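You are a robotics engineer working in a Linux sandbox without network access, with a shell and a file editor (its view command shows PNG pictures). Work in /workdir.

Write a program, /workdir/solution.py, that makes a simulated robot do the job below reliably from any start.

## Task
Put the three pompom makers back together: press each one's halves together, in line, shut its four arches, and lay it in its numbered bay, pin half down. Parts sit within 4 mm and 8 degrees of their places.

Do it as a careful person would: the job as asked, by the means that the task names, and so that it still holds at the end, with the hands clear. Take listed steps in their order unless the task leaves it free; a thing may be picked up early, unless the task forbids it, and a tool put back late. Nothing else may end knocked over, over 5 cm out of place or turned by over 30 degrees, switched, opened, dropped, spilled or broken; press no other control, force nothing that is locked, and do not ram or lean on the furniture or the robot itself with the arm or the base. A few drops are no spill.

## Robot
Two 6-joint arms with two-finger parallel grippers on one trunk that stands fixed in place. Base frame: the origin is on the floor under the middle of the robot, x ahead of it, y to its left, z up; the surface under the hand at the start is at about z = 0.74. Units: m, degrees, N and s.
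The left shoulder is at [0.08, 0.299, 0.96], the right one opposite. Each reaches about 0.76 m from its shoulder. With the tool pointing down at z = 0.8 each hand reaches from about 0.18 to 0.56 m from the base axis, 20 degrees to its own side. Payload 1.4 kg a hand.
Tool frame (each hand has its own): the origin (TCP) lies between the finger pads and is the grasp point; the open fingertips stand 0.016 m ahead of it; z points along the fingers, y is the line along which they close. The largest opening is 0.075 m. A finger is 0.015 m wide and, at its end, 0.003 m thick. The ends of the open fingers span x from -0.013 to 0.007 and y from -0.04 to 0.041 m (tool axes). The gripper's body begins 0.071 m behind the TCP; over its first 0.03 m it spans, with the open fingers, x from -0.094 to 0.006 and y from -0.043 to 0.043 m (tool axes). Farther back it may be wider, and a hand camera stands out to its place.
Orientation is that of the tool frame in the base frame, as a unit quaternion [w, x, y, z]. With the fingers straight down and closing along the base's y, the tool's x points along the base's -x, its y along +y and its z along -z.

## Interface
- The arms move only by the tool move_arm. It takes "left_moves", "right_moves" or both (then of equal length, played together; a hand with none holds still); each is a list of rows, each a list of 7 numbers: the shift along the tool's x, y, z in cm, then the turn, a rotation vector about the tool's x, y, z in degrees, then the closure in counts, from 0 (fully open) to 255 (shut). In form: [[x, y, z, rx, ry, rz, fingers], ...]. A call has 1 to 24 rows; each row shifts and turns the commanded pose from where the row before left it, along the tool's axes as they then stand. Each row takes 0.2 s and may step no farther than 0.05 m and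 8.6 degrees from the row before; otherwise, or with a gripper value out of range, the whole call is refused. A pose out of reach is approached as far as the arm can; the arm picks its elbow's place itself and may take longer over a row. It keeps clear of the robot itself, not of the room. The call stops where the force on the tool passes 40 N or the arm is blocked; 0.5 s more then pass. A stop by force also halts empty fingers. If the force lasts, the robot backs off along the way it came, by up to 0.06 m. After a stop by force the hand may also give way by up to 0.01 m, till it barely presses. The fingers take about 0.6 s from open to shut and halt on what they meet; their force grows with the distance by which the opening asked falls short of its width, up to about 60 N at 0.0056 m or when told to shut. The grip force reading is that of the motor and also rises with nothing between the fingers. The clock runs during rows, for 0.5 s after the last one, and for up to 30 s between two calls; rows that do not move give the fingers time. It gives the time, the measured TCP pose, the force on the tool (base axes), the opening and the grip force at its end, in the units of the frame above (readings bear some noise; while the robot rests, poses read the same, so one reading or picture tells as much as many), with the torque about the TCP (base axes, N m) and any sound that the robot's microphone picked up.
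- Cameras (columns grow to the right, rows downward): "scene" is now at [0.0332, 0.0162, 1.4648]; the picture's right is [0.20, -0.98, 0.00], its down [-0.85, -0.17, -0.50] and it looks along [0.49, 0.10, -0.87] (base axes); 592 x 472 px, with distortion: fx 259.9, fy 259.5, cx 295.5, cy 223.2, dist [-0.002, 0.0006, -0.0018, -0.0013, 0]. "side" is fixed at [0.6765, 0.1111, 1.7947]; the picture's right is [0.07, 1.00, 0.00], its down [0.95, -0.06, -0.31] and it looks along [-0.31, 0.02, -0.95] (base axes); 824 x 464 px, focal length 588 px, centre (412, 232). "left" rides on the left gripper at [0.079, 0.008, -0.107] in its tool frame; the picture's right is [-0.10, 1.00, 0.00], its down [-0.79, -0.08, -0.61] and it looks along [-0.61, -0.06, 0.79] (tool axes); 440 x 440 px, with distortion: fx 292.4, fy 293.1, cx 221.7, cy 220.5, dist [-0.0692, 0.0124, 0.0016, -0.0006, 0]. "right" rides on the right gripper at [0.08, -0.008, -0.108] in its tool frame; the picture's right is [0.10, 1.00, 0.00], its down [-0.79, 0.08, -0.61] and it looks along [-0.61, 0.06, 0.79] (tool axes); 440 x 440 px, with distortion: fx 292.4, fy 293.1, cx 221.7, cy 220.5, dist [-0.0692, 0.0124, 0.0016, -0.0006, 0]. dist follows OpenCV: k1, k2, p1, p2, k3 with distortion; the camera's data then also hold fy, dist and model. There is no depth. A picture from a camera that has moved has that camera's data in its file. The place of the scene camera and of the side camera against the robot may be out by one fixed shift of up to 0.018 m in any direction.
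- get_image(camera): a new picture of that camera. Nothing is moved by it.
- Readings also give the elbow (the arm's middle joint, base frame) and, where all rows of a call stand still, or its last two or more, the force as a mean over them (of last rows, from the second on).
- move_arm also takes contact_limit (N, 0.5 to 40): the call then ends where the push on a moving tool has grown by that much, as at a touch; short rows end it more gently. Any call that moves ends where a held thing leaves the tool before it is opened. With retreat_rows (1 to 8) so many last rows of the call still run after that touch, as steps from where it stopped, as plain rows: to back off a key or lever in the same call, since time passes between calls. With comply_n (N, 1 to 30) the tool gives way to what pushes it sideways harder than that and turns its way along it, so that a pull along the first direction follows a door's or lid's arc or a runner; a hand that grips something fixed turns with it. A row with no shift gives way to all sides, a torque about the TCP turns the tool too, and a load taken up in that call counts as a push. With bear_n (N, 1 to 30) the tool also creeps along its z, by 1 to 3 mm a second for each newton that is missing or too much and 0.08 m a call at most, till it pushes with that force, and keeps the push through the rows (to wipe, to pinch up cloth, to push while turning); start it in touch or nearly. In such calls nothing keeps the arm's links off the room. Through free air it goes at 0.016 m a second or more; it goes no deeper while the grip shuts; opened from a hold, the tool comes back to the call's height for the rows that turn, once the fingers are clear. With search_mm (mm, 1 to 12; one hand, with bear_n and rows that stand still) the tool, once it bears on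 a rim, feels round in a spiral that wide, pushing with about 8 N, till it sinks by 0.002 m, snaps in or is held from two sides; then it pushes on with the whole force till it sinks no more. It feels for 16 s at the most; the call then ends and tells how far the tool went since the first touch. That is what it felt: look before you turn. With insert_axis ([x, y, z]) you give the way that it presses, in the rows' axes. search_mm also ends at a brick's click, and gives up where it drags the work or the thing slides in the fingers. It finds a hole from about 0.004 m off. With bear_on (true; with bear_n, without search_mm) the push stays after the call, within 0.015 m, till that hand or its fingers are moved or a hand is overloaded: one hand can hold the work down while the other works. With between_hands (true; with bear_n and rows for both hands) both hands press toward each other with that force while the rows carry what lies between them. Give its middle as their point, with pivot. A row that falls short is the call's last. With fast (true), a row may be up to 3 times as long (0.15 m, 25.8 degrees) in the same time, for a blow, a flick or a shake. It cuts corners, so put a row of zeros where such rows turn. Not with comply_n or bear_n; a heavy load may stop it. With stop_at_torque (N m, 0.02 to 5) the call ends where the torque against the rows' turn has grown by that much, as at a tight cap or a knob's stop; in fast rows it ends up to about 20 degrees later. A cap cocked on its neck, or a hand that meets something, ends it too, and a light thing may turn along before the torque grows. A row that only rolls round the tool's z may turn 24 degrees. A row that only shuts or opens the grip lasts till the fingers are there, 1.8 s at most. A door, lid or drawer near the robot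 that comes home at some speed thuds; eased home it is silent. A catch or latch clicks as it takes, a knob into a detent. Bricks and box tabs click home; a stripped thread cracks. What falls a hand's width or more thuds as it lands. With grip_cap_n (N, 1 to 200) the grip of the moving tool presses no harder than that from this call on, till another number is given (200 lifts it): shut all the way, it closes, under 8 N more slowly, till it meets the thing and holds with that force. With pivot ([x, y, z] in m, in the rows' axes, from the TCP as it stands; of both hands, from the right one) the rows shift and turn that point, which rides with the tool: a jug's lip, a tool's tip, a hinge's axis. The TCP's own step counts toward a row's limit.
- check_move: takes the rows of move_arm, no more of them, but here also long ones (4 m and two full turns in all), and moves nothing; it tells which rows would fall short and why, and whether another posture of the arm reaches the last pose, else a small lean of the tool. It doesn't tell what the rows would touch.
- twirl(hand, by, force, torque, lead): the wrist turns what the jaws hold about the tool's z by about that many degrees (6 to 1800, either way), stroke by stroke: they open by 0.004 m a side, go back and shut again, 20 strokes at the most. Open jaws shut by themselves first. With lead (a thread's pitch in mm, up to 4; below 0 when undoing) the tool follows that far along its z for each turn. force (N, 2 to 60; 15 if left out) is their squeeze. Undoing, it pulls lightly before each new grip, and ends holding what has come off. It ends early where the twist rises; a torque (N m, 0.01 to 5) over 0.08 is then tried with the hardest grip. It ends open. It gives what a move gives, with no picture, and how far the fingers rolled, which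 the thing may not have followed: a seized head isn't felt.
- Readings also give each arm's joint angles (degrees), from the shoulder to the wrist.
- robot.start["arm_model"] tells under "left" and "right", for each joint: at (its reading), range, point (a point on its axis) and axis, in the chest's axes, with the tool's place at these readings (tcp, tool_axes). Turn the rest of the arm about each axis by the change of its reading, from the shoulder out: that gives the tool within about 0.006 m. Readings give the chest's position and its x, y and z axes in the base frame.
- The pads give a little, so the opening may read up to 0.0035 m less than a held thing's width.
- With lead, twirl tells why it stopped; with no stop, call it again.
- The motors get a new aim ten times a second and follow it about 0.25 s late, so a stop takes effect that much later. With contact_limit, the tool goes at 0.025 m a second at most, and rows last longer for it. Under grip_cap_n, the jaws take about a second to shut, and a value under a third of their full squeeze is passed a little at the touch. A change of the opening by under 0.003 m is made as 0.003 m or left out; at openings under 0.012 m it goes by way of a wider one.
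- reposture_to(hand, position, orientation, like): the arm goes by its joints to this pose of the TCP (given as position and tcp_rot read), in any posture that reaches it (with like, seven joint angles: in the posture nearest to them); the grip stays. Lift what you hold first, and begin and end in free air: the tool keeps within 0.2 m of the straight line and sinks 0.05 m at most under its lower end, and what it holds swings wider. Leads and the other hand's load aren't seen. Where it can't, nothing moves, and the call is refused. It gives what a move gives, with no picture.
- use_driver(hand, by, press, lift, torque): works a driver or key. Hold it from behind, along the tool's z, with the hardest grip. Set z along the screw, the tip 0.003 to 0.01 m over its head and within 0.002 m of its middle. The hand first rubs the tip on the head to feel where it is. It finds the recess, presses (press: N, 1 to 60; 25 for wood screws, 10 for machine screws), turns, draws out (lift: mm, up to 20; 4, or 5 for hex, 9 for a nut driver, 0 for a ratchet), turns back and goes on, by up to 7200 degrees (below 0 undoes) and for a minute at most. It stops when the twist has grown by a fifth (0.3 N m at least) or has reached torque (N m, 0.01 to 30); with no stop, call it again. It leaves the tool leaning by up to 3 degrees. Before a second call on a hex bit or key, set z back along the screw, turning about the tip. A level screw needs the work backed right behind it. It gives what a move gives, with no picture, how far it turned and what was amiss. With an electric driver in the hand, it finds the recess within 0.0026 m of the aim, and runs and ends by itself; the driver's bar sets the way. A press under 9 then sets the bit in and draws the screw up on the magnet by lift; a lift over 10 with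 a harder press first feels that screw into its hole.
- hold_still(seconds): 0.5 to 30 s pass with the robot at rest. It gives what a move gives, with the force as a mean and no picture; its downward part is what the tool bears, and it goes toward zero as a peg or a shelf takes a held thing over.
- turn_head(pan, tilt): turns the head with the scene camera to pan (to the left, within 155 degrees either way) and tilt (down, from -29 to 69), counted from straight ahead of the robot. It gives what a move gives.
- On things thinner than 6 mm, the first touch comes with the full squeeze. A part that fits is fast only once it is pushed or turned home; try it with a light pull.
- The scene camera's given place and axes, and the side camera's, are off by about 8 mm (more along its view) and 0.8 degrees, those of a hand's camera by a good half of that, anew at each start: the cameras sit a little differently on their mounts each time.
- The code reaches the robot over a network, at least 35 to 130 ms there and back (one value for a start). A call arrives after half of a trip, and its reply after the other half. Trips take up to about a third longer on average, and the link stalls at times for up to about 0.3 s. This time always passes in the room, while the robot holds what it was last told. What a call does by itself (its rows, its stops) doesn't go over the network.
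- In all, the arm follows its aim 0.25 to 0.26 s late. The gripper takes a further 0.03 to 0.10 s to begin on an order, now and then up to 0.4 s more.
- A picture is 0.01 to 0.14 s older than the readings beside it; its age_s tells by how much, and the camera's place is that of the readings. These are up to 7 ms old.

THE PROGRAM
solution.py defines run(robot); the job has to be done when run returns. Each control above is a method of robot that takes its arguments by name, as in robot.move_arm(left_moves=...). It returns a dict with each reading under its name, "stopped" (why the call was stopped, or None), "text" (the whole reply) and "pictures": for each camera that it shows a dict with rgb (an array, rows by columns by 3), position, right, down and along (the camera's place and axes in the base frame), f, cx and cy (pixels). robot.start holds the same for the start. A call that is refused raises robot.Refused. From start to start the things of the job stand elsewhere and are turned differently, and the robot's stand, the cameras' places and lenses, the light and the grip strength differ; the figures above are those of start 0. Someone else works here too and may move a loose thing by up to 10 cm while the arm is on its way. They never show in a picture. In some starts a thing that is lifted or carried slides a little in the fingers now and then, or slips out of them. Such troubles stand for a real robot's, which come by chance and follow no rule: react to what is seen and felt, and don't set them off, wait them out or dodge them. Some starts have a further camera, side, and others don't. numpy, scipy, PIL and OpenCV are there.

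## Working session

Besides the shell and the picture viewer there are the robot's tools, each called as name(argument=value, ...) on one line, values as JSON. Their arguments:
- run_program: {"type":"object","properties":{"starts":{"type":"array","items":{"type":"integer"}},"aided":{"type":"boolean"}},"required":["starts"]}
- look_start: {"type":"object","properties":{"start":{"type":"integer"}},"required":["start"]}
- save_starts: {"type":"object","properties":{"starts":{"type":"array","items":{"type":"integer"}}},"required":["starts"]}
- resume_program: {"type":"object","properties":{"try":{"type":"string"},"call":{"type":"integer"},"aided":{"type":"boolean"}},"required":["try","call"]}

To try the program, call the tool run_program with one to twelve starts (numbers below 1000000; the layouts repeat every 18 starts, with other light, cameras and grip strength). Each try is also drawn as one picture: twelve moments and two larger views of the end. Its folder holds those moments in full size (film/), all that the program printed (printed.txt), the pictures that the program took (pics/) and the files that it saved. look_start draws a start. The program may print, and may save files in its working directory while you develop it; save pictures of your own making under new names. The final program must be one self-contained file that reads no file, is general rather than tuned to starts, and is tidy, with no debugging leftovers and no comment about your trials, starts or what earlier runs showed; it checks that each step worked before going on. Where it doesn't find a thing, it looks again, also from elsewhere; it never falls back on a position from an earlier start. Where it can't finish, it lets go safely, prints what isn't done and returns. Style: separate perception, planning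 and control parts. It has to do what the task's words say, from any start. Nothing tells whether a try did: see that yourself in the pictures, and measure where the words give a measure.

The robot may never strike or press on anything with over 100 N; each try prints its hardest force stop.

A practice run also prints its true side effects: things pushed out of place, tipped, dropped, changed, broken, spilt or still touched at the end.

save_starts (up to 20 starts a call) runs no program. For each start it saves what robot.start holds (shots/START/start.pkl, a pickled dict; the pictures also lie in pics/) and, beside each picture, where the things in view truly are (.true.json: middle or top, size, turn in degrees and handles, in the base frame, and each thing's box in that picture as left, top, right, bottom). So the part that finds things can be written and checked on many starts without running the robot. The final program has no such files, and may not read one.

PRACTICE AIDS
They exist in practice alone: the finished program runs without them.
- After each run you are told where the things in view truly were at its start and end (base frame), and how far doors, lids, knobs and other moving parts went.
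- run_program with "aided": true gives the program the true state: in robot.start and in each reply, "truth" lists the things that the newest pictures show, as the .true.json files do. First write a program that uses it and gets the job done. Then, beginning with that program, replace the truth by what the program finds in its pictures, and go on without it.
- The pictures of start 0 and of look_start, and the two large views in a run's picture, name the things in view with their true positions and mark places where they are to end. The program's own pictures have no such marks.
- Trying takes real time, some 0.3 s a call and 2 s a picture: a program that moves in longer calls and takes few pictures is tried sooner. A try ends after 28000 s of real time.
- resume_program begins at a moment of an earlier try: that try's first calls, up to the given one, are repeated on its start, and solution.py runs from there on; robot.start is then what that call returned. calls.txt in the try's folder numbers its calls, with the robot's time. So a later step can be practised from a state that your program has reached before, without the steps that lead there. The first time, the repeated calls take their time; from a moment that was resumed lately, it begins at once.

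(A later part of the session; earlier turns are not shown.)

```bash
cd /workdir; cat src/4_calib.py src/5_control.py
```

```text
# =============================================================================================
# Calibration: where the hands and their cameras truly are
# =============================================================================================

MOVING_JOINTS = [0, 1, 3, 4, 5, 6]
EASY_POSTURE = np.array([0, 20, 90, 60, 90, 0]) * DEG


class ArmModel:
    """Kinematics of one arm, as read and as corrected by the errors estimated so far."""

    OFFSETS, GAINS, BASE, CAMERA = slice(0, 6), slice(6, 12), slice(12, 18), slice(18, 24)
    SPREAD = np.r_[np.array([1.5, 2, 2, 4, 2.5, 2.5]) * DEG, [0.002, 0.008, 0.008, 0.01, 0.005, 0.003],
                   [0.015] * 3, [0.5 * DEG] * 3, [0.005] * 3, [0.5 * DEG] * 3]

    def __init__(self, start, side):
        model = start["arm_model"][side]
        chest = pose(start["chest position"], np.array(start["chest axes"]).T)
        self.rest = np.array(model["at"])[MOVING_JOINTS] * DEG
        self.limits = np.array(model["range"])[MOVING_JOINTS] * DEG
        self.points = apply(chest, np.array(model["point"])[MOVING_JOINTS])
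        self.axes = np.array(model["axis"])[MOVING_JOINTS] @ chest[:3, :3].T
        self.axes /= np.linalg.norm(self.axes, axis=1)[:, None]
        self.tool_at_rest = chest @ pose(model["tcp"], Rotation.from_matrix(np.array(model["tool_axes"]).T).as_matrix())
        self.twists = np.zeros((6, 4, 4))
        self.twists[:, :3, :3], self.twists[:, :3, 3] = np.cross(np.eye(3), self.axes[:, None]), np.cross(self.points, self.axes)
        self.errors = np.zeros(len(self.SPREAD))
        self.given_mount = inverse(self.tool(self.rest, False)) @ camera_pose(start["pictures"][side])

    def forward(self, joints, true=True):
        """Pose of the tool and its rates of change with the joints, for one posture or many."""
        errors = self.errors * true
        swings = (joints - self.rest + errors[self.OFFSETS] + errors[self.GAINS] * (joints - EASY_POSTURE))[..., None, None]
        steps = np.eye(4) + np.sin(swings) * self.twists + (1 - np.cos(swings)) * (self.twists @ self.twists)
        links = [displaced(pose(self.points[0]), errors[self.BASE]) @ pose(-self.points[0])]
        for joint in range(6):
            links.append(links[-1] @ steps[..., joint, :, :])
        tool, links = links[-1] @ self.tool_at_rest, np.stack(links[1:], -3)
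        axes = (links[..., :3, :3] @ self.axes[..., None])[..., 0]
        levers = tool[..., None, :3, 3] - (links[..., :3, :3] @ self.points[..., None])[..., 0] - links[..., :3, 3]
        return tool, np.concatenate([np.cross(axes, levers), axes], -1).swapaxes(-1, -2)

    def tool(self, joints, true=True):
        return self.forward(joints, true)[0]

    def solve(self, goals, seeds, within=2e-5, rounds=25):
        """Joints for many tool poses, and which of them are reached."""
        joints, pending = np.array(seeds, float), np.arange(len(goals))
        for _ in range(rounds):
            if not len(pending):
                break
            tools, rates = self.forward(joints[pending])
            errors = difference(tools, goals[pending])
            far = np.abs(errors).max(1) > within
            pending, rates, errors = pending[far], rates[far], errors[far, :, None]
            steps = np.linalg.solve(rates.swapaxes(1, 2) @ rates + 1e-5 * np.eye(6), rates.swapaxes(1, 2) @ errors)[..., 0]
            steps *= np.minimum(1, 0.5 / np.abs(steps).max(1, keepdims=True))
            joints[pending] = np.clip(joints[pending] + steps, *self.limits.T)
        return joints, ~np.isin(np.arange(len(goals)), pending)

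    def posture(self, goals):
        """A first guess of the joints for these tool poses."""
        outward = goals[:, :2, 3] - 0.2 * goals[:, :2, 2] - self.points[0, :2]
        bearing = np.arctan2(outward[:, 1], outward[:, 0])
        seeds = np.tile(EASY_POSTURE, (len(goals), 1))
        seeds[:, 0] = bearing * self.axes[0, 2]
        seeds[:, 5] = wrap(bearing - heading_of(goals)) * (self.axes[5] @ self.tool_at_rest[:3, 2])
        return seeds

    def reach(self, goal, seed=None):
        """Joints for one tool pose."""
        joints, reached = self.solve(goal[None], self.posture(goal[None]) if seed is None else [seed])
        if not reached[0]:
            raise Setback("a place is out of reach")
        return joints[0]

    def ease(self, joints):
        """How far the joints are from their limits and the elbow from stretched."""
        spare = np.minimum(joints - self.limits[:, 0], self.limits[:, 1] - joints).min(-1)
        return np.minimum(spare, (joints[..., 2] - 25 * DEG) / 2)

    def mount(self):
        return displaced(self.given_mount, self.errors[self.CAMERA])

    def camera(self, joints):
        return self.tool(joints) @ self.mount()

    def sensitivity(self, joints, point):
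        """How a point fixed to the camera shifts and turns with each error."""
        def about(centre):
            return np.block([[np.eye(3), np.cross(np.eye(3), point - centre).T], [np.zeros((3, 3)), np.eye(3)]])

        tool, rates = self.forward(joints)
        rates = about(tool[:3, 3]) @ rates
        return np.c_[rates, rates * (joints - EASY_POSTURE), about(self.points[0]),
                     about(apply(tool, self.mount()[:3, 3])) @ np.kron(np.eye(2), tool[:3, :3])]


@dataclass(eq=False)
class Landmark:
    """The level pose of a thing for as long as it lies still."""
    pose: np.ndarray


@dataclass
class Record:
    """A sighting of a landmark; whitening scales its misfit by its noise, the three parts that tell of the level first."""
    arm: ArmModel
    joints: np.ndarray
    in_camera: np.ndarray
    landmark: Landmark
    whitening: np.ndarray


class Calibration:
    """Fits both arms' errors to the latest sightings of things that lie level on the board; stray sightings count little."""

    PLAY = np.r_[1.2 * MM, 1.2 * MM, 0.8 * MM, [0.45 * DEG] * 3]
    LEVEL_FIRST, FREE = [2, 3, 4, 0, 1, 5], [0, 1, 5]
    MEMORY = 80

    def __init__(self, arms):
        self.arms, self.landmarks, self.records, self.tips = list(arms), {}, [], {}

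    def forget(self, name):
        self.landmarks.pop(name, None)

    def see_fingers(self, arm, tip_in_camera):
        """Takes in where the camera sees the point between the fingertips."""
        self.tips[arm] = tip_in_camera

    def see_lying(self, arm, joints, name, in_camera, fit, height):
        """Takes in a sighting of a thing that should lie level with its origin at this height."""
        seen = arm.camera(joints) @ in_camera
        place, known = level(*seen[:2, 3], height, yaw_of(seen)), self.landmarks.get(name)
        if not known or distance(known.pose, place) > 0.08 or abs(wrap(yaw_of(known.pose) - yaw_of(place))) > 20 * DEG:
            self.landmarks[name] = Landmark(place)
        ray = np.r_[(seen - arm.camera(joints))[:3, 3], 0, 0, 0]
        noise = 4 * fit.covariance[:6, :6] + np.diag(self.PLAY ** 2) + np.outer(ray, ray) * 0.005 ** 2
        noise *= np.interp(fit.agreement, (0.6, 0.85), (3, 1)) ** 2
        order = np.eye(6)[self.LEVEL_FIRST]
        whitening = np.linalg.solve(np.linalg.cholesky(order @ noise @ order.T), order)
        self.records = self.records[1 - self.MEMORY:] + [Record(arm, joints, in_camera, self.landmarks[name], whitening)]

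    def _slot(self, arm):
        return self.arms.index(arm) * len(arm.SPREAD) + np.arange(len(arm.SPREAD))

    def _firm_equations(self, count):
        """Misfits and their rates of change for what is never in doubt: errors are small, and the fingertips are on the tool."""
        spread = np.tile(ArmModel.SPREAD, len(self.arms))
        misfits, rates = [np.concatenate([arm.errors for arm in self.arms]) / spread], [np.eye(len(spread), count) / spread[:, None]]
        for arm, tip in self.tips.items():
            mount, rate = arm.mount(), np.zeros((3, count))
            rate[:, self._slot(arm)[arm.CAMERA]] = np.c_[np.eye(3), np.cross(np.eye(3), mount[:3, :3] @ tip).T]
            misfits.append((apply(mount, tip) - (0, 0, TIP)) / (0.4 * MM))
            rates.append(rate / (0.4 * MM))
        return np.concatenate(misfits), np.concatenate(rates)

    def _sighting_equations(self, slots, count):
        misfits, rates = np.zeros((len(self.records), 6)), np.zeros((len(self.records), 6, count))
        for record, misfit, rate in zip(self.records, misfits, rates):
            seen = record.arm.camera(record.joints) @ record.in_camera
            misfit[:] = record.whitening @ difference(record.landmark.pose, seen)
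            rate[:, self._slot(record.arm)] = record.whitening @ record.arm.sensitivity(record.joints, seen[:3, 3])
            rate[:, slots[record.landmark]] = -record.whitening[:, self.FREE]
        return misfits, rates

    def solve(self):
        """Least squares, reweighted first mildly and then sharply against sightings that disagree; the latest count most."""
        landmarks, first = dict.fromkeys(record.landmark for record in self.records), len(self.arms) * len(ArmModel.SPREAD)
        slots = {landmark: first + 3 * index + np.arange(3) for index, landmark in enumerate(landmarks)}
        count, freshness = first + 3 * len(slots), 0.5 + 0.5 * 0.8 ** np.arange(len(self.records))[::-1, None]
        weights = np.ones((len(self.records), 6))
        for sharpness in (0.5, 1):
            firm, firm_rates = self._firm_equations(count)
            misfits, rates = self._sighting_equations(slots, count)
            for _ in range(10):
                roots = np.sqrt(weights * freshness)
                rows = np.r_[firm_rates, (rates * roots[..., None]).reshape(-1, count)]
                change = -np.linalg.solve(rows.T @ rows, rows.T @ np.r_[firm, (misfits * roots).ravel()])
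                left = np.cumsum((misfits + rates @ change) ** 2, 1)[:, [2, 2, 2, 5, 5, 5]]
                weights = (1 + left / 9) ** -sharpness
            for arm in self.arms:
                arm.errors = arm.errors + change[self._slot(arm)]
            for landmark, slot in slots.items():
                landmark.pose = displaced(landmark.pose, change[slot] @ np.eye(6)[self.FREE])


# =============================================================================================
# Control: one arm with its gripper and camera
# =============================================================================================

SIDES = {"left": 1, "right": -1}
OWN_GRIPPER = np.r_[box_corners((7,), (-100, 100), (-47, -80)), box_corners((-40,), (-100, 100), (-77, -80))]
FINGER_HULL = np.r_[box_corners((-5.5, 8.5), (0, 2.5), (16,)), box_corners((-52, 11), (0, 19), (-50,))]
BODY_HULLS = (np.r_[box_corners((-52, 11), (-25, 25), (-50,)), box_corners((-95, 11), (-50, 50), (-71, -200))],
              box_corners((0, 100), (-30, 30), (-90, -140)))


def finger_hulls(gap):
    return [(FINGER_HULL + (0, gap / 2, 0)) * (1, side, 1) for side in (1, -1)]


class HandView(View):
    """A picture of a hand's camera, with the hand's own body and the other hand left out."""

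    def __init__(self, hand, picture):
        super().__init__(picture, hand.arm.camera(hand.joints))
        self.arm, self.joints, self.gap = hand.arm, hand.joints, hand.gap
        self.hide(apply(hand.pose, OWN_GRIPPER))
        for hull in finger_hulls(hand.gap):
            self.hide(apply(hand.pose, hull), self.clear_of_fingers)
        for hull in (*finger_hulls(hand.partner.gap), *BODY_HULLS):
            self.hide(apply(hand.partner.pose, hull))
        self.follow_calibration()

    def follow_calibration(self):
        self.camera = self.arm.camera(self.joints)
        self.fingers = [Body(finger_mesh(self.gap), self.arm.tool(self.joints))]


@dataclass
class Load:
    """A part in the fingers: its body in the tool frame, its width, and a pose of the tool at which it can be put down."""
    name: tuple
    body: Body
    width: float
    rest: np.ndarray


class Hand:
    """Brings the tool to true poses in spite of soft joints and friction."""

    FRICTION = np.array([0.27, 0.7, 0.43, 0.4, 0.33, 0.42]) * DEG       # how far each joint trails its command
    STIFFNESS = np.array([80, 80, 80, 10, 10, 10])                      # N m per radian
    STILL = 0.05 * DEG
    NUDGING = [2, 3, 4]                                                 # joints with short levers

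    def __init__(self, robot, side):
        self.robot, self.side, self.sign = robot, side, SIDES[side]
        self.arm = ArmModel(robot.start, side)
        self.joints, self.lead = self.arm.rest, np.zeros(6)             # the command is joints + lead
        self.closure, self.heard, self.load, self.partner = 0, "", None, None
        self.home = shift(0.23, 0.46 * self.sign, 0.95) @ tool_down(0.6 * self.sign)
        self._read(robot.start)

    @property
    def pose(self):
        return self.arm.tool(self.joints)

    @property
    def parked(self):
        return distance(self.pose, self.home) < 0.06

    @property
    def carried(self):
        return self.load.body.at(self.pose @ self.load.body.pose)

    def holding_at(self, place):
        """The tool pose that has the load at this place."""
        return place @ inverse(self.load.body.pose)

    def _read(self, reply):
        """Takes the joint readings, refined by the position reading."""
        def reading(name):
            return np.array(reply[f"{self.side}_{name}"])

        joints = reading("joint angles")[MOVING_JOINTS] * DEG
        tool, rates = self.arm.forward(joints, False)
        joints += np.linalg.pinv(rates[:3]) @ (reading("position") - tool[:3, 3])
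        self.lead, self.joints = self.lead - (joints - self.joints), joints
        self.gap = float(reading("finger_gap"))

    def _send(self, commands, **options):
        """Commands these joint angles, row by row."""
        for first in range(0, len(commands), 24):
            part = np.array([self.joints + self.lead, *commands[first:first + 24]])
            poses = self.arm.tool(part, False)
            steps = np.linalg.inv(poses[:-1]) @ poses[1:]
            rows = [[*row, self.closure] for row in np.c_[steps[:, :3, 3] * 100, rotation_vector(steps) / DEG].tolist()]
            try:
                reply = self.robot.move_arm(**{self.side + "_moves": rows}, **options)
            except self.robot.Refused as refusal:
                raise Setback(f"the {self.side} hand's move was refused: {refusal}") from refusal
            self.lead = part[-1] - self.joints
            self._read(reply)
            self.partner._read(reply)
            self.heard = reply["text"].partition("heard:")[2].partition("\n")[0]
            trouble = reply["stopped"] or f"{self.side} hand out of reach" in reply["text"] and "out of reach"
            if trouble:
                self.lead = np.zeros(6)
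            if self.load and self.gap < self.load.width - 4 * MM:
                self.load, trouble = None, "the part slipped out"
            if trouble:
                raise Setback(f"the {self.side} hand was stopped: {trouble}")

    def _track(self, goals, step):
        """Joint angles along straight lines through the goals."""
        track, here = [self.joints], self.pose
        for goal in goals:
            change = difference(here, goal)
            count = int(max(np.linalg.norm(change[:3]) / step, np.linalg.norm(change[3:]) / (6 * DEG))) + 1
            for share in np.arange(1, count + 1) / count:
                track.append(self.arm.reach(displaced(here, change * share), track[-1]))
            here = goal
        return track

    def _drive(self, track, touching=False):
        """Follows the track, leading each joint that has to move by its friction."""
        lead, commands, anchor = np.clip(self.lead, -self.FRICTION / 2, self.FRICTION / 2), [], track[0]
        for joints in track[1:]:
            moving = np.abs(joints - anchor) > self.STILL
            lead = np.where(moving, self.FRICTION * np.clip((joints - anchor) / (2 * self.STILL), -1, 1), lead)
            anchor = np.where(moving, joints, anchor)
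            commands.append(joints + lead)
        wound = self.lead - np.clip(self.lead, -2 * self.FRICTION, 2 * self.FRICTION)
        self._send([self.joints + self.lead - wound * share for share in (0.5, 1) if wound.any()] + commands)
        if not touching:
            trust = np.interp(np.abs(self.joints - track[0]) / DEG, (0.1, 0.2, 2, 10), (0, 0.3, 0.3, 0.8))
            self.lead = np.clip(self.lead + trust * (lead - self.lead), -1.25 * self.FRICTION, 1.25 * self.FRICTION)

    def move(self, *goals, step=0.02, touching=False):
        """Moves along straight lines; touching says that the tool may end up held back by something."""
        self._drive(self._track(goals, step), touching)

    def nudge(self, goal, within=1 * MM, slack=1.0, tries=5):
        """Corrects a small error of position; in height, slack times as much will do."""
        for _ in range(tries):
            tool, rates = self.arm.forward(self.joints)
            error = (goal - tool)[:3, 3]
            if abs(error[2]) < slack * within and np.linalg.norm(error[:2]) < within:
                return
            weight = np.array([1, 1, 1 / slack])
            joints = self.joints.copy()
            joints[self.NUDGING] += np.linalg.lstsq(np.r_[rates[:3, self.NUDGING] * weight[:, None], 0.02 * np.eye(3)],
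                                                    np.r_[0.85 * error * weight, 0, 0, 0], rcond=None)[0]
            self._drive([self.joints, joints])

    def go(self, goal):
        """Swings through free air to a pose, the tool's point on a straight line where the arm allows."""
        start, target = self.pose, self.arm.reach(goal)
        count = int(max(distance(start, goal) / 0.03, np.abs(target - self.joints).sum() / (9 * DEG),
                        np.linalg.norm(difference(start, goal)[3:]) / (5 * DEG))) + 1
        shares = np.r_[np.arange(count), count - 0.5, count - 0.15, count][:, None] / count
        between = self.joints + (target - self.joints) * shares
        poses = self.arm.tool(between)
        poses[:, :3, 3] = start[:3, 3] + (goal - start)[:3, 3] * shares
        straight, reached = self.arm.solve(poses, between)
        self._drive(straight if reached.all() else between)

    def park(self):
        if not self.parked:
            self.go(self.home)

    def bear_down(self, force, point=(0, 0, TIP), rows=4):
        """Winds the soft joints up so that this point of the tool bears down on what it touches."""
        tool, rates = self.arm.forward(self.joints)
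        lead = rates.T @ np.r_[0, 0, -force, np.cross(tool[:3, :3] @ point, (0, 0, -force))] / self.STIFFNESS
        self._send([self.joints + self.lead + (lead - self.lead) * share for share in np.arange(1, rows + 1) / rows])

    def open(self, gap=MAX_GAP):
        closure, self.load = round(255 * (1 - min(gap / MAX_GAP, 1))), None
        if closure != self.closure:
            self.closure = closure
            self._send([self.joints + self.lead])

    def shut(self, force):
        if self.closure != 255:
            self.closure = 255
            self._send([self.joints + self.lead] * 3, grip_cap_n=force)

    def view(self):
        return HandView(self, self.robot.get_image(camera=self.side)["pictures"][self.side])
```

```bash
cd /workdir; cat src/6_plan.py
```

```text
# =============================================================================================
# Planning: grips, ways and places to work
# =============================================================================================

FROM_PADS = shift(-1.5 * MM, 0, -9.5 * MM)      # the TCP, from where the pads grip
FROM_TIPS = shift(-1.5 * MM, 0, -TIP)
FAR_LOOK, NEAR_LOOK, HUB_LOOK = shift(z=-0.09), shift(z=-0.035), shift(z=-0.06)
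HUB_TOP = shift(z=17 * MM)
STAND_FRONT, STAND_TOP = 0.15, 0.835
BULKS = np.array([(0, 0, 16, 48), (0, 0, -80, 64), (80, 0, -107, 50)]) * MM      # balls around the hand: x, y, z, radius
SWEEP_START, SWEEP_END = 205 * DEG, -8 * DEG
SWEPT_END = {"right": 0, "left": 1}
BENCH_YAW = -55 * DEG
DETOUR = 1.5                                    # cost of setting a thing down once more


@dataclass(frozen=True)
class Hold:
    """A way to grip a part: the pads' height on it, its width there, and the headings that suit."""
    height: float
    width: float
    opening: float
    force: float
    headings: tuple

    def grips(self, pitch_weight):
        """Tool poses in the part's frame, with their costs."""
        options = list(product(self.headings, (0, 180), (-20, -10, 0, 10, 20, 28, 35, 40, 45)))
        grips = [shift(z=self.height) @ tool_down((heading + flip) * DEG, pitch * DEG) @ FROM_PADS for heading, flip, pitch in options]
        heading, _, pitch = np.array(options).T
        grazing = 3 * ramp(pitch, 20, 45) ** 2
        return np.array(grips), pitch_weight * (pitch / 30) ** 2 + grazing + 0.2 * (heading / 45) ** 2 * (max(self.headings) < 60)


def ring_hold(size):
    return Hold(6.5 * MM, size * MM, (size + 15) * MM, 30, (0, -15, 15, -30, 30, -45, 45))


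def hold_for(name, body):
    """A pin half is taken by its boss, a shut maker by its upper ring, all else by the disc on top."""
    size, kind = name
    if kind == "pin":
        return Hold(-3.5 * MM, 8.3 * MM, 26 * MM, 25, tuple(range(-80, 81, 20)))
    if kind == "maker" and is_shut(body):
        return ring_hold(size)
    return Hold(14.5 * MM, disc_width(size) - 1.6 * MM, disc_width(size) + 16 * MM, 40, (0, -15, 15, -30, 30))


def is_shut(body):
    return np.abs(body.angles).max() < 15 * DEG


def sweep_point(size, side, angle):
    """Where the fingertips push, in the maker's frame, when that hand's arches stand at this angle."""
    hinge = turn(z=SWEPT_END[side] * np.pi) @ shift(hinge_reach(size)) @ turn(z=angle)
    return pose(apply(hinge, (-hinge_reach(size), -(size / 2 + 3) * MM, -9.5 * MM)))


def sweep_zone(size):
    """Points, in the maker's frame, over which arches and fingertips pass."""
    reach = hinge_reach(size)
    arches = polar(np.linspace(0.2, 1, 6)[:, None] * (2 * reach + 11 * MM), np.linspace(180, 355, 24) * DEG)
    fingers = polar(np.linspace(0.5, 1, 3)[:, None] * (np.hypot(reach, size / 2 * MM) + 14 * MM), np.linspace(0, 80, 8) * DEG)
    one_end = at_height(np.r_[arches.reshape(-1, 2), fingers.reshape(-1, 2)] + (reach, 0), 0)
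    return np.r_[one_end, -one_end]


def thinned(points, spacing):
    return points[np.unique(np.rint(points / spacing), axis=0, return_index=True)[1]]


def footprint(body):
    return thinned(body.at(np.eye(4)).faces().reshape(-1, 3) * (1, 1, 0), 7 * MM)


def wireframe(corners, spacing):
    shares = np.linspace(0, 1, 12)[:, None, None, None]
    return thinned((corners[:, None] * shares + corners * (1 - shares)).reshape(-1, 3), spacing)


@lru_cache(None)
def hand_points(gap):
    """Points on the parts of the fingers and of the gripper that can come near the board."""
    fingers = np.concatenate([wireframe(hull, 7 * MM) for hull in finger_hulls(gap)])
    body = np.concatenate([wireframe(hull[hull[:, 2] > -0.1], 22 * MM) for hull in BODY_HULLS])
    return fingers[fingers[:, 2] > -20 * MM], body


def strain(arm, tools):
    """Cost of having the tool at each pose; infinite out of reach and at the robot's stand."""
    flat = tools.reshape(-1, 4, 4)
    seeds, cost = arm.posture(flat), np.full(len(flat), np.inf)
    wrists = np.linalg.norm(flat[:, :2, 3] - 0.2 * flat[:, :2, 2] - arm.points[0, :2], axis=1)
    likely = np.flatnonzero((np.abs(seeds[:, 5]) < 135 * DEG) & (wrists < 0.62))
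    joints, reached = arm.solve(flat[likely], seeds[likely], 1e-3, 9)
    as_read, ease = arm.tool(joints, False), arm.ease(joints)
    bulks = apply_all(as_read, BULKS[:, :3])
    spare = (np.hypot((bulks[..., 0] - STAND_FRONT).clip(0), (bulks[..., 2] - STAND_TOP).clip(0)) - BULKS[:, 3]).min(1)
    spare = np.minimum(spare, as_read[:, 0, 3] - 0.215)
    cost[likely] = np.where(reached & (spare > 0) & (ease > 3 * DEG),
                            2 * ramp(spare, 20 * MM, 0) ** 2 + 2 * ramp(ease, 12 * DEG, 3 * DEG) ** 2, np.inf)
    return cost.reshape(tools.shape[:-2])


def easiest(hand, tools):
    return tools[np.argmin(strain(hand.arm, np.array(tools)))]


class Ground:
    """How far each point over the board is from each thing that lies there."""

    def __init__(self, board, things):
        self.board, self.low = board, board[:2, 3] - BOARD_HALF - 0.2
        self.shape = np.int32((BOARD_HALF + 0.2) * 2 / CELL)
        self.away, self.top = {}, {}
        for name, body in things.items():
            faces, edges = body.faces(), np.zeros(self.shape, np.uint8)
            cv2.polylines(edges, list(np.int32((faces[..., :2] - self.low)[..., ::-1] / CELL + 0.5)), True, 1)
            cv2.drawContours(edges, cv2.findContours(edges, cv2.RETR_EXTERNAL, cv2.CHAIN_APPROX_SIMPLE)[0], -1, 1, -1)
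            self.away[name], self.top[name] = cv2.distanceTransform(1 - edges, cv2.DIST_L2, 5) * CELL, faces[..., 2].max()

    def cells(self, points):
        cells = np.int32((points[..., :2] - self.low) / CELL + 0.5).clip(0, self.shape - 1)
        return cells[..., 0] * self.shape[1] + cells[..., 1]

    def rooms(self, points):
        """For each thing, how near each set of points comes to it, seen from above."""
        cells = self.cells(points)
        return {name: away.ravel()[cells].min(-1) for name, away in self.away.items()}

    def crowding(self, tools, gap, without):
        """Cost of how near a hand at each pose comes to things, to the board and to the card behind it."""
        fingers, body = (apply_all(tools, points) for points in hand_points(gap))
        points = np.concatenate([fingers, body], -2)
        cells, clear = self.cells(points), body[..., 2].min(-1) - BOARD_TOP - 5 * MM
        for name in set(self.away) - set(without):
            gaps = np.hypot(self.away[name].ravel()[cells], (points[..., 2] - self.top[name]).clip(0))
            clear = np.minimum(clear, gaps.min(-1))
        behind = points[..., 0] - 0.15 * (points[..., 2] - BOARD_TOP) - self.board[0, 3] - BOARD_HALF[0]
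        return 6 * ramp(clear, 12 * MM, 0) ** 2 + 4 * ramp(behind.max(-1), -20 * MM, 30 * MM) ** 2


@dataclass
class Transfer:
    """A hand takes a part with this grip and carries it through these poses, the last being where it is to lie."""
    cost: float
    hand: Hand = None
    hold: Hold = None
    grip: np.ndarray = None
    path: np.ndarray = None
    final: bool = True


@dataclass
class Bench:
    """A place at which a maker can be joined and shut, and what has to make room first."""
    cost: float
    place: np.ndarray = None
    blockers: tuple = ()


class Planner:
    """Weighs the options for the scene as it is now; whim adds chance, so that a retry goes another way."""

    def __init__(self, hands, board, things, whim):
        self.hands, self.board, self.things, self.whim = hands, board, things, whim
        self.ground = Ground(board, things)

    def _places(self, height, yaws, margin, spacing):
        xs, ys = (np.arange(-(half // step), half // step + 1) * step for half, step in zip(BOARD_HALF - margin, spacing))
        return np.array([level(*apply(self.board, (x, y, height)), yaw) for x, y, yaw in product(xs, ys, yaws)])

    def _edge_cost(self, places):
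        inside = (BOARD_HALF - np.abs(apply(inverse(self.board), places[:, :3, 3])[:, :2])).min(1)
        return np.where(inside > 0.03, ramp(inside, 0.08, 0.04) ** 2, np.inf)

    def _carry_path(self, name, start, goal, swing):
        """Level poses just high enough to pass over everything, from above the start down to the goal."""
        path = np.array([level(*(start[:3, 3] + (goal - start)[:3, 3] * share), yaw_of(start) + swing * share)
                         for share in np.linspace(0, 1, 5)])
        rooms = self.ground.rooms(apply_all(path, footprint(self.things[name])))
        tops = [self.ground.top[other] for other, room in rooms.items() if other != name and room.min() < 0.04]
        carried = path.copy()
        carried[:, 2, 3] = max([BOARD_TOP + 16 * MM] + tops) + 14 * MM + REST[name[1]]
        return np.r_[carried, path[-1:]]

    def transfer(self, name, start, goal, base=None):
        """The best way to carry a part in one go; base is the thing that it is put on or into."""
        hold, without = hold_for(name, self.things[name]), [name, base, *company(self.things, name)]
        grips, costs = hold.grips(3.0 if base and base != HOLDER else 0.7)
        costs = costs + self.ground.crowding(start @ grips, hold.opening, without)
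        swing = wrap(yaw_of(goal) - yaw_of(start), np.pi)
        paths = [self._carry_path(name, start, goal, turned) for turned in (swing, swing - np.copysign(np.pi, swing))]
        best = Transfer(np.inf)
        for hand in self.hands:
            taking = costs + strain(hand.arm, np.array([start @ grips, start @ grips @ FAR_LOOK])).max(0)
            for path, turning in zip(paths, (abs(swing), np.pi - abs(swing))):
                able = np.flatnonzero(taking < best.cost)
                total = taking[able] + 0.15 * turning + self.whim(len(able)) + strain(hand.arm, path[-1] @ grips[able])
                able, total = able[total < best.cost], total[total < best.cost]
                total += self.ground.crowding(path[-1] @ grips[able], hold.opening, without)
                total += strain(hand.arm, path[:-1, None] @ grips[able]).max(0) / 2
                if total.min(initial=np.inf) < best.cost:
                    best = Transfer(total.min(), hand, hold, grips[able[total.argmin()]], path)
        return best

    def free_spots(self, name, count, keep_free=None):
        """Handy places where a part can be set down, the best first."""
        body, side = self.things[name], {"pin": 1, "socket": -1, "maker": 0}[name[1]]
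        places = self._places(REST[name[1]], np.arange(6) * 30 * DEG, 0.04, (0.025, 0.03))
        points = apply_all(places, footprint(body))
        room = np.min([room for other, room in self.ground.rooms(points).items() if other != name], 0)
        if keep_free is not None:
            room = np.minimum(room, cKDTree(keep_free[:, :2]).query(points[..., :2], distance_upper_bound=0.05)[0].min(1) - 0.01)
        cost = np.linalg.norm(places[:, :2, 3] - (0.38, 0.24 * side), axis=1) / 0.1 + self._edge_cost(places)
        cost = cost + np.where(room > 8 * MM, 3 * ramp(room, 30 * MM, 8 * MM) ** 2, np.inf) + self.whim(len(places))
        return [places[index] for index in np.argsort(cost)[:count] if np.isfinite(cost[index])]

    def route(self, name, goal, base=None):
        """The next transfer toward a goal: to the goal itself, or to a spot from which a better grip can be had."""
        start = self.things[name].pose
        best = self.transfer(name, start, goal, base)
        least = best.cost
        for spot in self.free_spots(name, 24) if least > DETOUR + 0.5 else ():
            onward = self.transfer(name, spot, goal, base).cost + DETOUR
            if onward + 0.3 < least:
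                first = self.transfer(name, start, spot)
                if onward + first.cost / 2 < least:
                    best, least = replace(first, final=False), onward + first.cost / 2
        if not np.isfinite(least):
            raise Setback(f"no way was found to carry the {title(name)}")
        return best

    def aside(self, name, keep_free):
        """A spot for a part that has to make room."""
        spots = self.free_spots(name, 16, keep_free)
        if not spots:
            raise Setback(f"there is no room for the {title(name)}")
        costs = [self.transfer(name, self.things[name].pose, spot).cost + 0.05 * rank for rank, spot in enumerate(spots)]
        return spots[np.argmin(costs)]

    def _leans(self, size, places, without):
        """Cost of shutting a maker at each place, and for each hand the lean that suits there."""
        pitches = np.array([0, -12, 15, 28]) * DEG
        total, chosen = 0, {}
        for hand in self.hands:
            leans = np.array([tool_down(75 * DEG, pitch, -35 * DEG * hand.sign) @ FROM_TIPS for pitch in pitches])
            low = [sweep_point(size, hand.side, angle) for angle in np.linspace(SWEEP_START, SWEEP_END, 5)]
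            stations = np.array([*(point @ leans for point in low), raised(low[0], 0.04) @ leans, HUB_TOP @ leans @ HUB_LOOK])
            tools = places[:, None, None] @ stations
            cost = strain(hand.arm, tools).max(1) + self.ground.crowding(tools[:, :5], 0.0, without).max(1) + (pitches / (25 * DEG)) ** 2
            total, chosen[hand.side] = total + cost.min(1), leans[cost.argmin(1)]
        return total, chosen

    def _joining_cost(self, size, place):
        """Cost of bringing the socket half onto a pin half here, directly or with a change of grip."""
        socket = size, "socket"
        grips, costs = hold_for(socket, None).grips(3.0)
        regripped = DETOUR + min((strain(hand.arm, place @ grips) + costs).min() for hand in self.hands)
        return min(regripped, self.transfer(socket, self.things[socket].pose, place, (size, "pin")).cost)

    def bench(self, size):
        """The best place to join and shut the maker of this size."""
        joined = (size, "maker") in self.things
        lower = (size, "maker" if joined else "pin")
        places = self._places(HALF_HEIGHT, np.array([-40, -55, -70, -85]) * DEG, 0.04, (0.0125, 0.025))
        places = np.r_[[levelled(self.things[lower].facing(BENCH_YAW).pose)], places[np.abs(places[:, 1, 3]) < 0.25]]
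        rooms = self.ground.rooms(apply_all(places, sweep_zone(size)))
        del rooms[lower]
        if not joined:
            rooms[size, "socket"] = self.ground.rooms(apply_all(places, footprint(self.things[lower])))[size, "socket"]
        fixed = [HOLDER, *company(self.things, HOLDER)]
        cost = self._edge_cost(places) + self.whim(len(places)) + DETOUR * (np.arange(len(places)) > 0)
        cost += 0.5 * (places[:, 1, 3] / 0.2) ** 2 + 0.3 * ((yaw_of(places) - BENCH_YAW) / (20 * DEG)) ** 2
        for name, room in rooms.items():
            cost = cost + np.where(room > 8 * MM, ramp(room, 20 * MM, 8 * MM) ** 2, np.inf if name in fixed else DETOUR)
        blockers = [tuple(name for name, room in rooms.items() if room[index] <= 8 * MM) for index in range(len(places))]
        benches = []
        for group in sorted(set(blockers), key=len):
            limit = min((bench.cost for bench in benches), default=np.inf) + DETOUR
            own = np.flatnonzero([others == group for others in blockers] & (cost < limit))
            if len(own):
                total = cost[own] + self._leans(size, places[own], [lower, (size, "socket"), *group])[0]
                benches += [Bench(total[index], places[own[index]], group) for index in np.argsort(total)[:40]]
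        best = Bench(np.inf)
        for bench in sorted(benches, key=lambda bench: bench.cost)[:30]:
            if bench.cost < best.cost and not joined:
                bench.cost += self._joining_cost(size, bench.place)
            best = min(best, bench, key=lambda bench: bench.cost)
        return best

    def leans_at(self, size, place):
        """Each hand's lean for shutting a maker where it lies."""
        cost, leans = self._leans(size, place[None], [(size, "maker")])
        if not np.isfinite(cost[0]):
            raise Setback(f"the {title((size, 'maker'))} is out of one hand's reach")
        return {side: lean[0] for side, lean in leans.items()}


def survey_pose(hand, board, outward, whim):
    """A tool pose from which the camera overlooks the board's depth, this far to the hand's side of its middle."""
    poses, costs = [], []
    sideways, heading = 0.04 * np.tanh(whim(1) - whim(1))[0], 0.4 * np.tanh(whim(1) - whim(1))[0]
    for pitch, height in product(np.arange(-10, 26, 5) * DEG, (0.34, 0.32, 0.3, 0.27, 0.24)):
        axes = tool_down(heading, pitch)
        camera = board[:3, 3] + (-BOARD_HALF[0] - 0.045 - height * np.tan(pitch), hand.sign * outward + sideways, height)
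        poses.append(pose(camera) @ axes @ pose(-hand.arm.mount()[:3, 3]))
        costs.append(((pitch - 5 * DEG) / (15 * DEG)) ** 2 + (0.34 - height) / 0.04)
    return poses[np.argmin(costs + strain(hand.arm, np.array(poses)))]
```

```bash
cd /workdir; cat src/7_scene.py
```

```text
# =============================================================================================
# Perception: the scene as last seen
# =============================================================================================

FIRM = 0.003                    # freedom of an arch that nothing has touched


def freedom_in_grip(body, slide=3 * MM):
    return freedom(body, slide, slide, slide / 0.05, slide / 0.05, FIRM)


def bay_offset(holder, maker, size):
    """Shift and turn of a maker from its place in the holder."""
    return difference(bay_pose(holder, size), maker.facing(yaw_of(holder)).pose)


class Scene:
    """The board and the things on it; every sighting also improves the calibration."""

    def __init__(self, hands):
        self.board, self.things, self.joined = None, {}, set()
        self.calibration = Calibration(hand.arm for hand in hands)

    def see_fingers(self, hand):
        view = hand.view()
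        guess = view.fingers.pop()
        fit, = fit_bodies(view, [guess], freedoms=[freedom(guess, 6 * MM, 6 * MM, 0.3 * DEG, 0.3 * DEG)])
        self.calibration.see_fingers(hand.arm, apply(inverse(view.camera) @ fit.body.pose, (0, 0, TIP)))
        self.calibration.solve()

    def see_board(self, picture):
        score, board = find_board(View(picture, camera_pose(picture)))
        self.board = board if score > 0.25 else None

    def put(self, name, body):
        """Sets where a thing is; what lies in the holder goes along with it."""
        if name == HOLDER:
            for other in company(self.things, HOLDER) if HOLDER in self.things else ():
                self.things[other] = self.things[other].at(body.pose @ inverse(self.things[HOLDER].pose) @ self.things[other].pose)
            body = Body(holder_mesh(), body.pose)
        self.things[name] = body

    def remove(self, name):
        self.calibration.forget(name)
        return self.things.pop(name, None)

    def note(self, *sightings):
        """Things that lie on the bare board tell how the camera truly stands."""
        in_camera = []
        for sighting in sightings:
            name, body = sighting.name, sighting.fit.body
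            self.put(name, body.facing(yaw_of(self.things[name].pose)) if name in self.things else body)
            in_camera.append(inverse(sighting.view.camera) @ self.things[name].pose)
        for sighting, seen in zip(sightings, in_camera):
            name, view = sighting.name, sighting.view
            if name == HOLDER or on_board(self.board, self.things[name].pose[:3, 3]) and not company(self.things, name):
                self.calibration.see_lying(view.arm, view.joints, name, seen, sighting.fit, BOARD_TOP + REST[name[1]])
        self.calibration.solve()
        for sighting, seen in zip(sightings, in_camera):
            sighting.view.follow_calibration()
            self.put(sighting.name, self.things[sighting.name].at(sighting.view.camera @ seen))

    def search_holder(self, view):
        top, known = TopView([view], self.board), [laden_holder(self.things)] if HOLDER in self.things else []
        guesses = known + [Body(known[0].mesh if known else holder_mesh(), top.find_holder())]
        sighting = best_of(sight(top, HOLDER, guess, slide=0.03, rise=0.03) for guess in guesses)
        if sighting and sighting.fit.agreement > 0.6:
            self.note(sighting)
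            return True
        return False

    def search_parts(self, views):
        """Finds all parts anew in views of the whole board, the most striking colours first."""
        taken = []
        for size in reversed(SIZES):
            for view in views:
                view.follow_calibration()
            top = TopView(views, self.board)
            top.rule_out_behind(self.things[HOLDER].pose)
            found = self._search_size(top, size, taken)
            for kind in {"pin", "socket", "maker"} - set(found):
                self.remove((size, kind))
            self.note(*found.values())
            taken += [sighting.fit.body.pose for sighting in found.values()]
            if "maker" not in found and len(found) == 2:
                self.joined.discard(size)
            elif "maker" in found and size not in self.joined:
                self.split(size)

    def _search_size(self, top, size, taken):
        """A maker or its two halves: where they were, or else wherever they show."""
        def complete():
            return any(all(kind in found and found[kind].fit.agreement > 0.8 for kind in kinds) for kinds in (("maker",), halves))

        halves, found = ("pin", "socket"), {}
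        expected = ("maker",) if size in self.joined else halves
        for name in {(size, kind) for kind in expected} & set(self.things):
            if HOLDER in company(self.things, name):
                sighting = sight(top, name, self.things[name], [laden_holder(self.things, name)],
                                 slide=3 * MM, rise=2 * MM, tilt=0.03, spin=0.05, swing=0.02)
                if sighting:
                    return {name[1]: sighting}
            else:
                guess = self.things[name].at(raised(self.things[name].pose, BOARD_TOP + REST[name[1]] - self.things[name].pose[2, 3]))
                if sighting := sight(top, name, guess, slide=0.01, rise=0.008, tilt=0.05, swing=0.05):
                    found[name[1]] = sighting
        for kinds, openings in ((expected, (0, WIDE_OPEN)), (("maker", *halves), ANY_OPENING)):
            if not complete():
                for sighting in filter(None, recognise_parts(top, size, kinds, openings, taken)):
                    rivals = [kind for kind, other in found.items()
                              if kind == sighting.name[1] or distance(other.fit.body.pose, sighting.fit.body.pose) < 0.025]
                    if best_of([*map(found.get, rivals), sighting]) is sighting:
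                        found = {kind: other for kind, other in found.items() if kind not in rivals} | {sighting.name[1]: sighting}
                    if complete():
                        break
        if all(kind in found for kind in halves):
            return {kind: found[kind] for kind in halves}
        return {"maker": found["maker"]} if "maker" in found else found

    def split(self, size):
        """Counts a maker as two halves that only lie on each other."""
        maker = self.remove((size, "maker"))
        self.joined.discard(size)
        for kind, angles in zip(("pin", "socket"), maker.angles.reshape(2, 2)):
            self.things[size, kind] = Body(part_mesh(size, kind), maker.pose, angles)

    def _group(self, name):
        """The bodies that have to be fitted together to see this thing, itself first."""
        if name == HOLDER:
            return {name: laden_holder(self.things)}
        return {name: self.things[name]} | {other: laden_holder(self.things, name) if other == HOLDER else self.things[other]
                                            for other in company(self.things, name)}

    def locate(self, hand, name, reach=0.015, swing=0.05):
        """Measures a thing that should be within about this reach of where it was last seen."""
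        view, group = hand.view(), self._group(name)
        guesses, freedoms = list(group.values()), [freedom(body, reach, reach, swing=swing) for body in group.values()]
        if hand.load:
            guesses.append(hand.carried)
            freedoms.append(freedom_in_grip(hand.carried))
        fits = best_fits(view, guesses, freedoms, [NEAR_TO_FINE] + [COARSE_TO_FINE, FAR_TO_FINE] * (len(group) == 1))
        change = fits[0].body.change_from(guesses[0])
        if not convincing(fits[0], name) or np.linalg.norm(change[:2]) > 0.025 or abs(change[5]) > 20 * DEG:
            self.calibration.forget(name)
            raise Setback(f"the {title(name)} is not where it was")
        if hand.load and convincing(fits[-1], hand.load.name):
            hand.load.body = fits[-1].body.at(inverse(hand.pose) @ fits[-1].body.pose)
        self.note(*reversed([Sighting(other, view, fit) for other, fit in zip(group, fits)]))
        return self.things[name]

    def see_load(self, hand):
        """Measures how the part sits in the fingers."""
        view, freedoms = hand.view(), [freedom_in_grip(hand.carried, 5 * MM)]
        fit, = best_fits(view, [hand.carried], freedoms, (NEAR_TO_FINE, COARSE_TO_FINE))
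        if not convincing(fit, hand.load.name, 0.5):
            raise Setback(f"the {title(hand.load.name)} is not in the fingers as it should be")
        hand.load.body = fit.body.at(inverse(hand.pose) @ fit.body.pose)

    def still_lies(self, hand, pin):
        """Whether the pin half shows on the board, beside where it would hang if it had come along with the socket half."""
        view, guess = hand.view(), self.things[pin]
        view.hide_body(joined(pin[0], guess, hand.carried))
        view.usable *= view.clear_of_fingers
        try:
            fit, = fit_bodies(view, [guess], (), NEAR_TO_FINE, [freedom(guess, 5 * MM, 2 * MM, 0.02, 0.05, FIRM)])
        except Setback:
            return False
        return convincing(fit, pin)

    def see_over(self, hand, base):
        """Measures the load and the thing close under it in one picture; gives the load's pose."""
        view, lower = hand.view(), self._group(base)[base]

        def fit_both(slide):
            freedoms = [freedom(lower, 4 * MM, 0.8 * MM, 0.005, 0.01, FIRM), freedom_in_grip(hand.carried, slide)]
            return fit_bodies(view, [lower, hand.carried], (), NEAR_TO_FINE, freedoms)

        fits, after_slide = fit_both(0.3 * MM), fit_both(4 * MM)
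        if after_slide[1].agreement > fits[1].agreement + 0.03:
            fits = after_slide
            hand.load.body = fits[1].body.at(inverse(hand.pose) @ fits[1].body.pose)
        if not (convincing(fits[0], base) and convincing(fits[1], hand.load.name, 0.5)):
            raise Setback(f"the {title(hand.load.name)} is not over the {title(base)}")
        found = fits[0].body.pose
        self.put(base, lower.at(level(*found[:2, 3], lower.pose[2, 3], yaw_of(found))))
        return fits[1].body.pose
```

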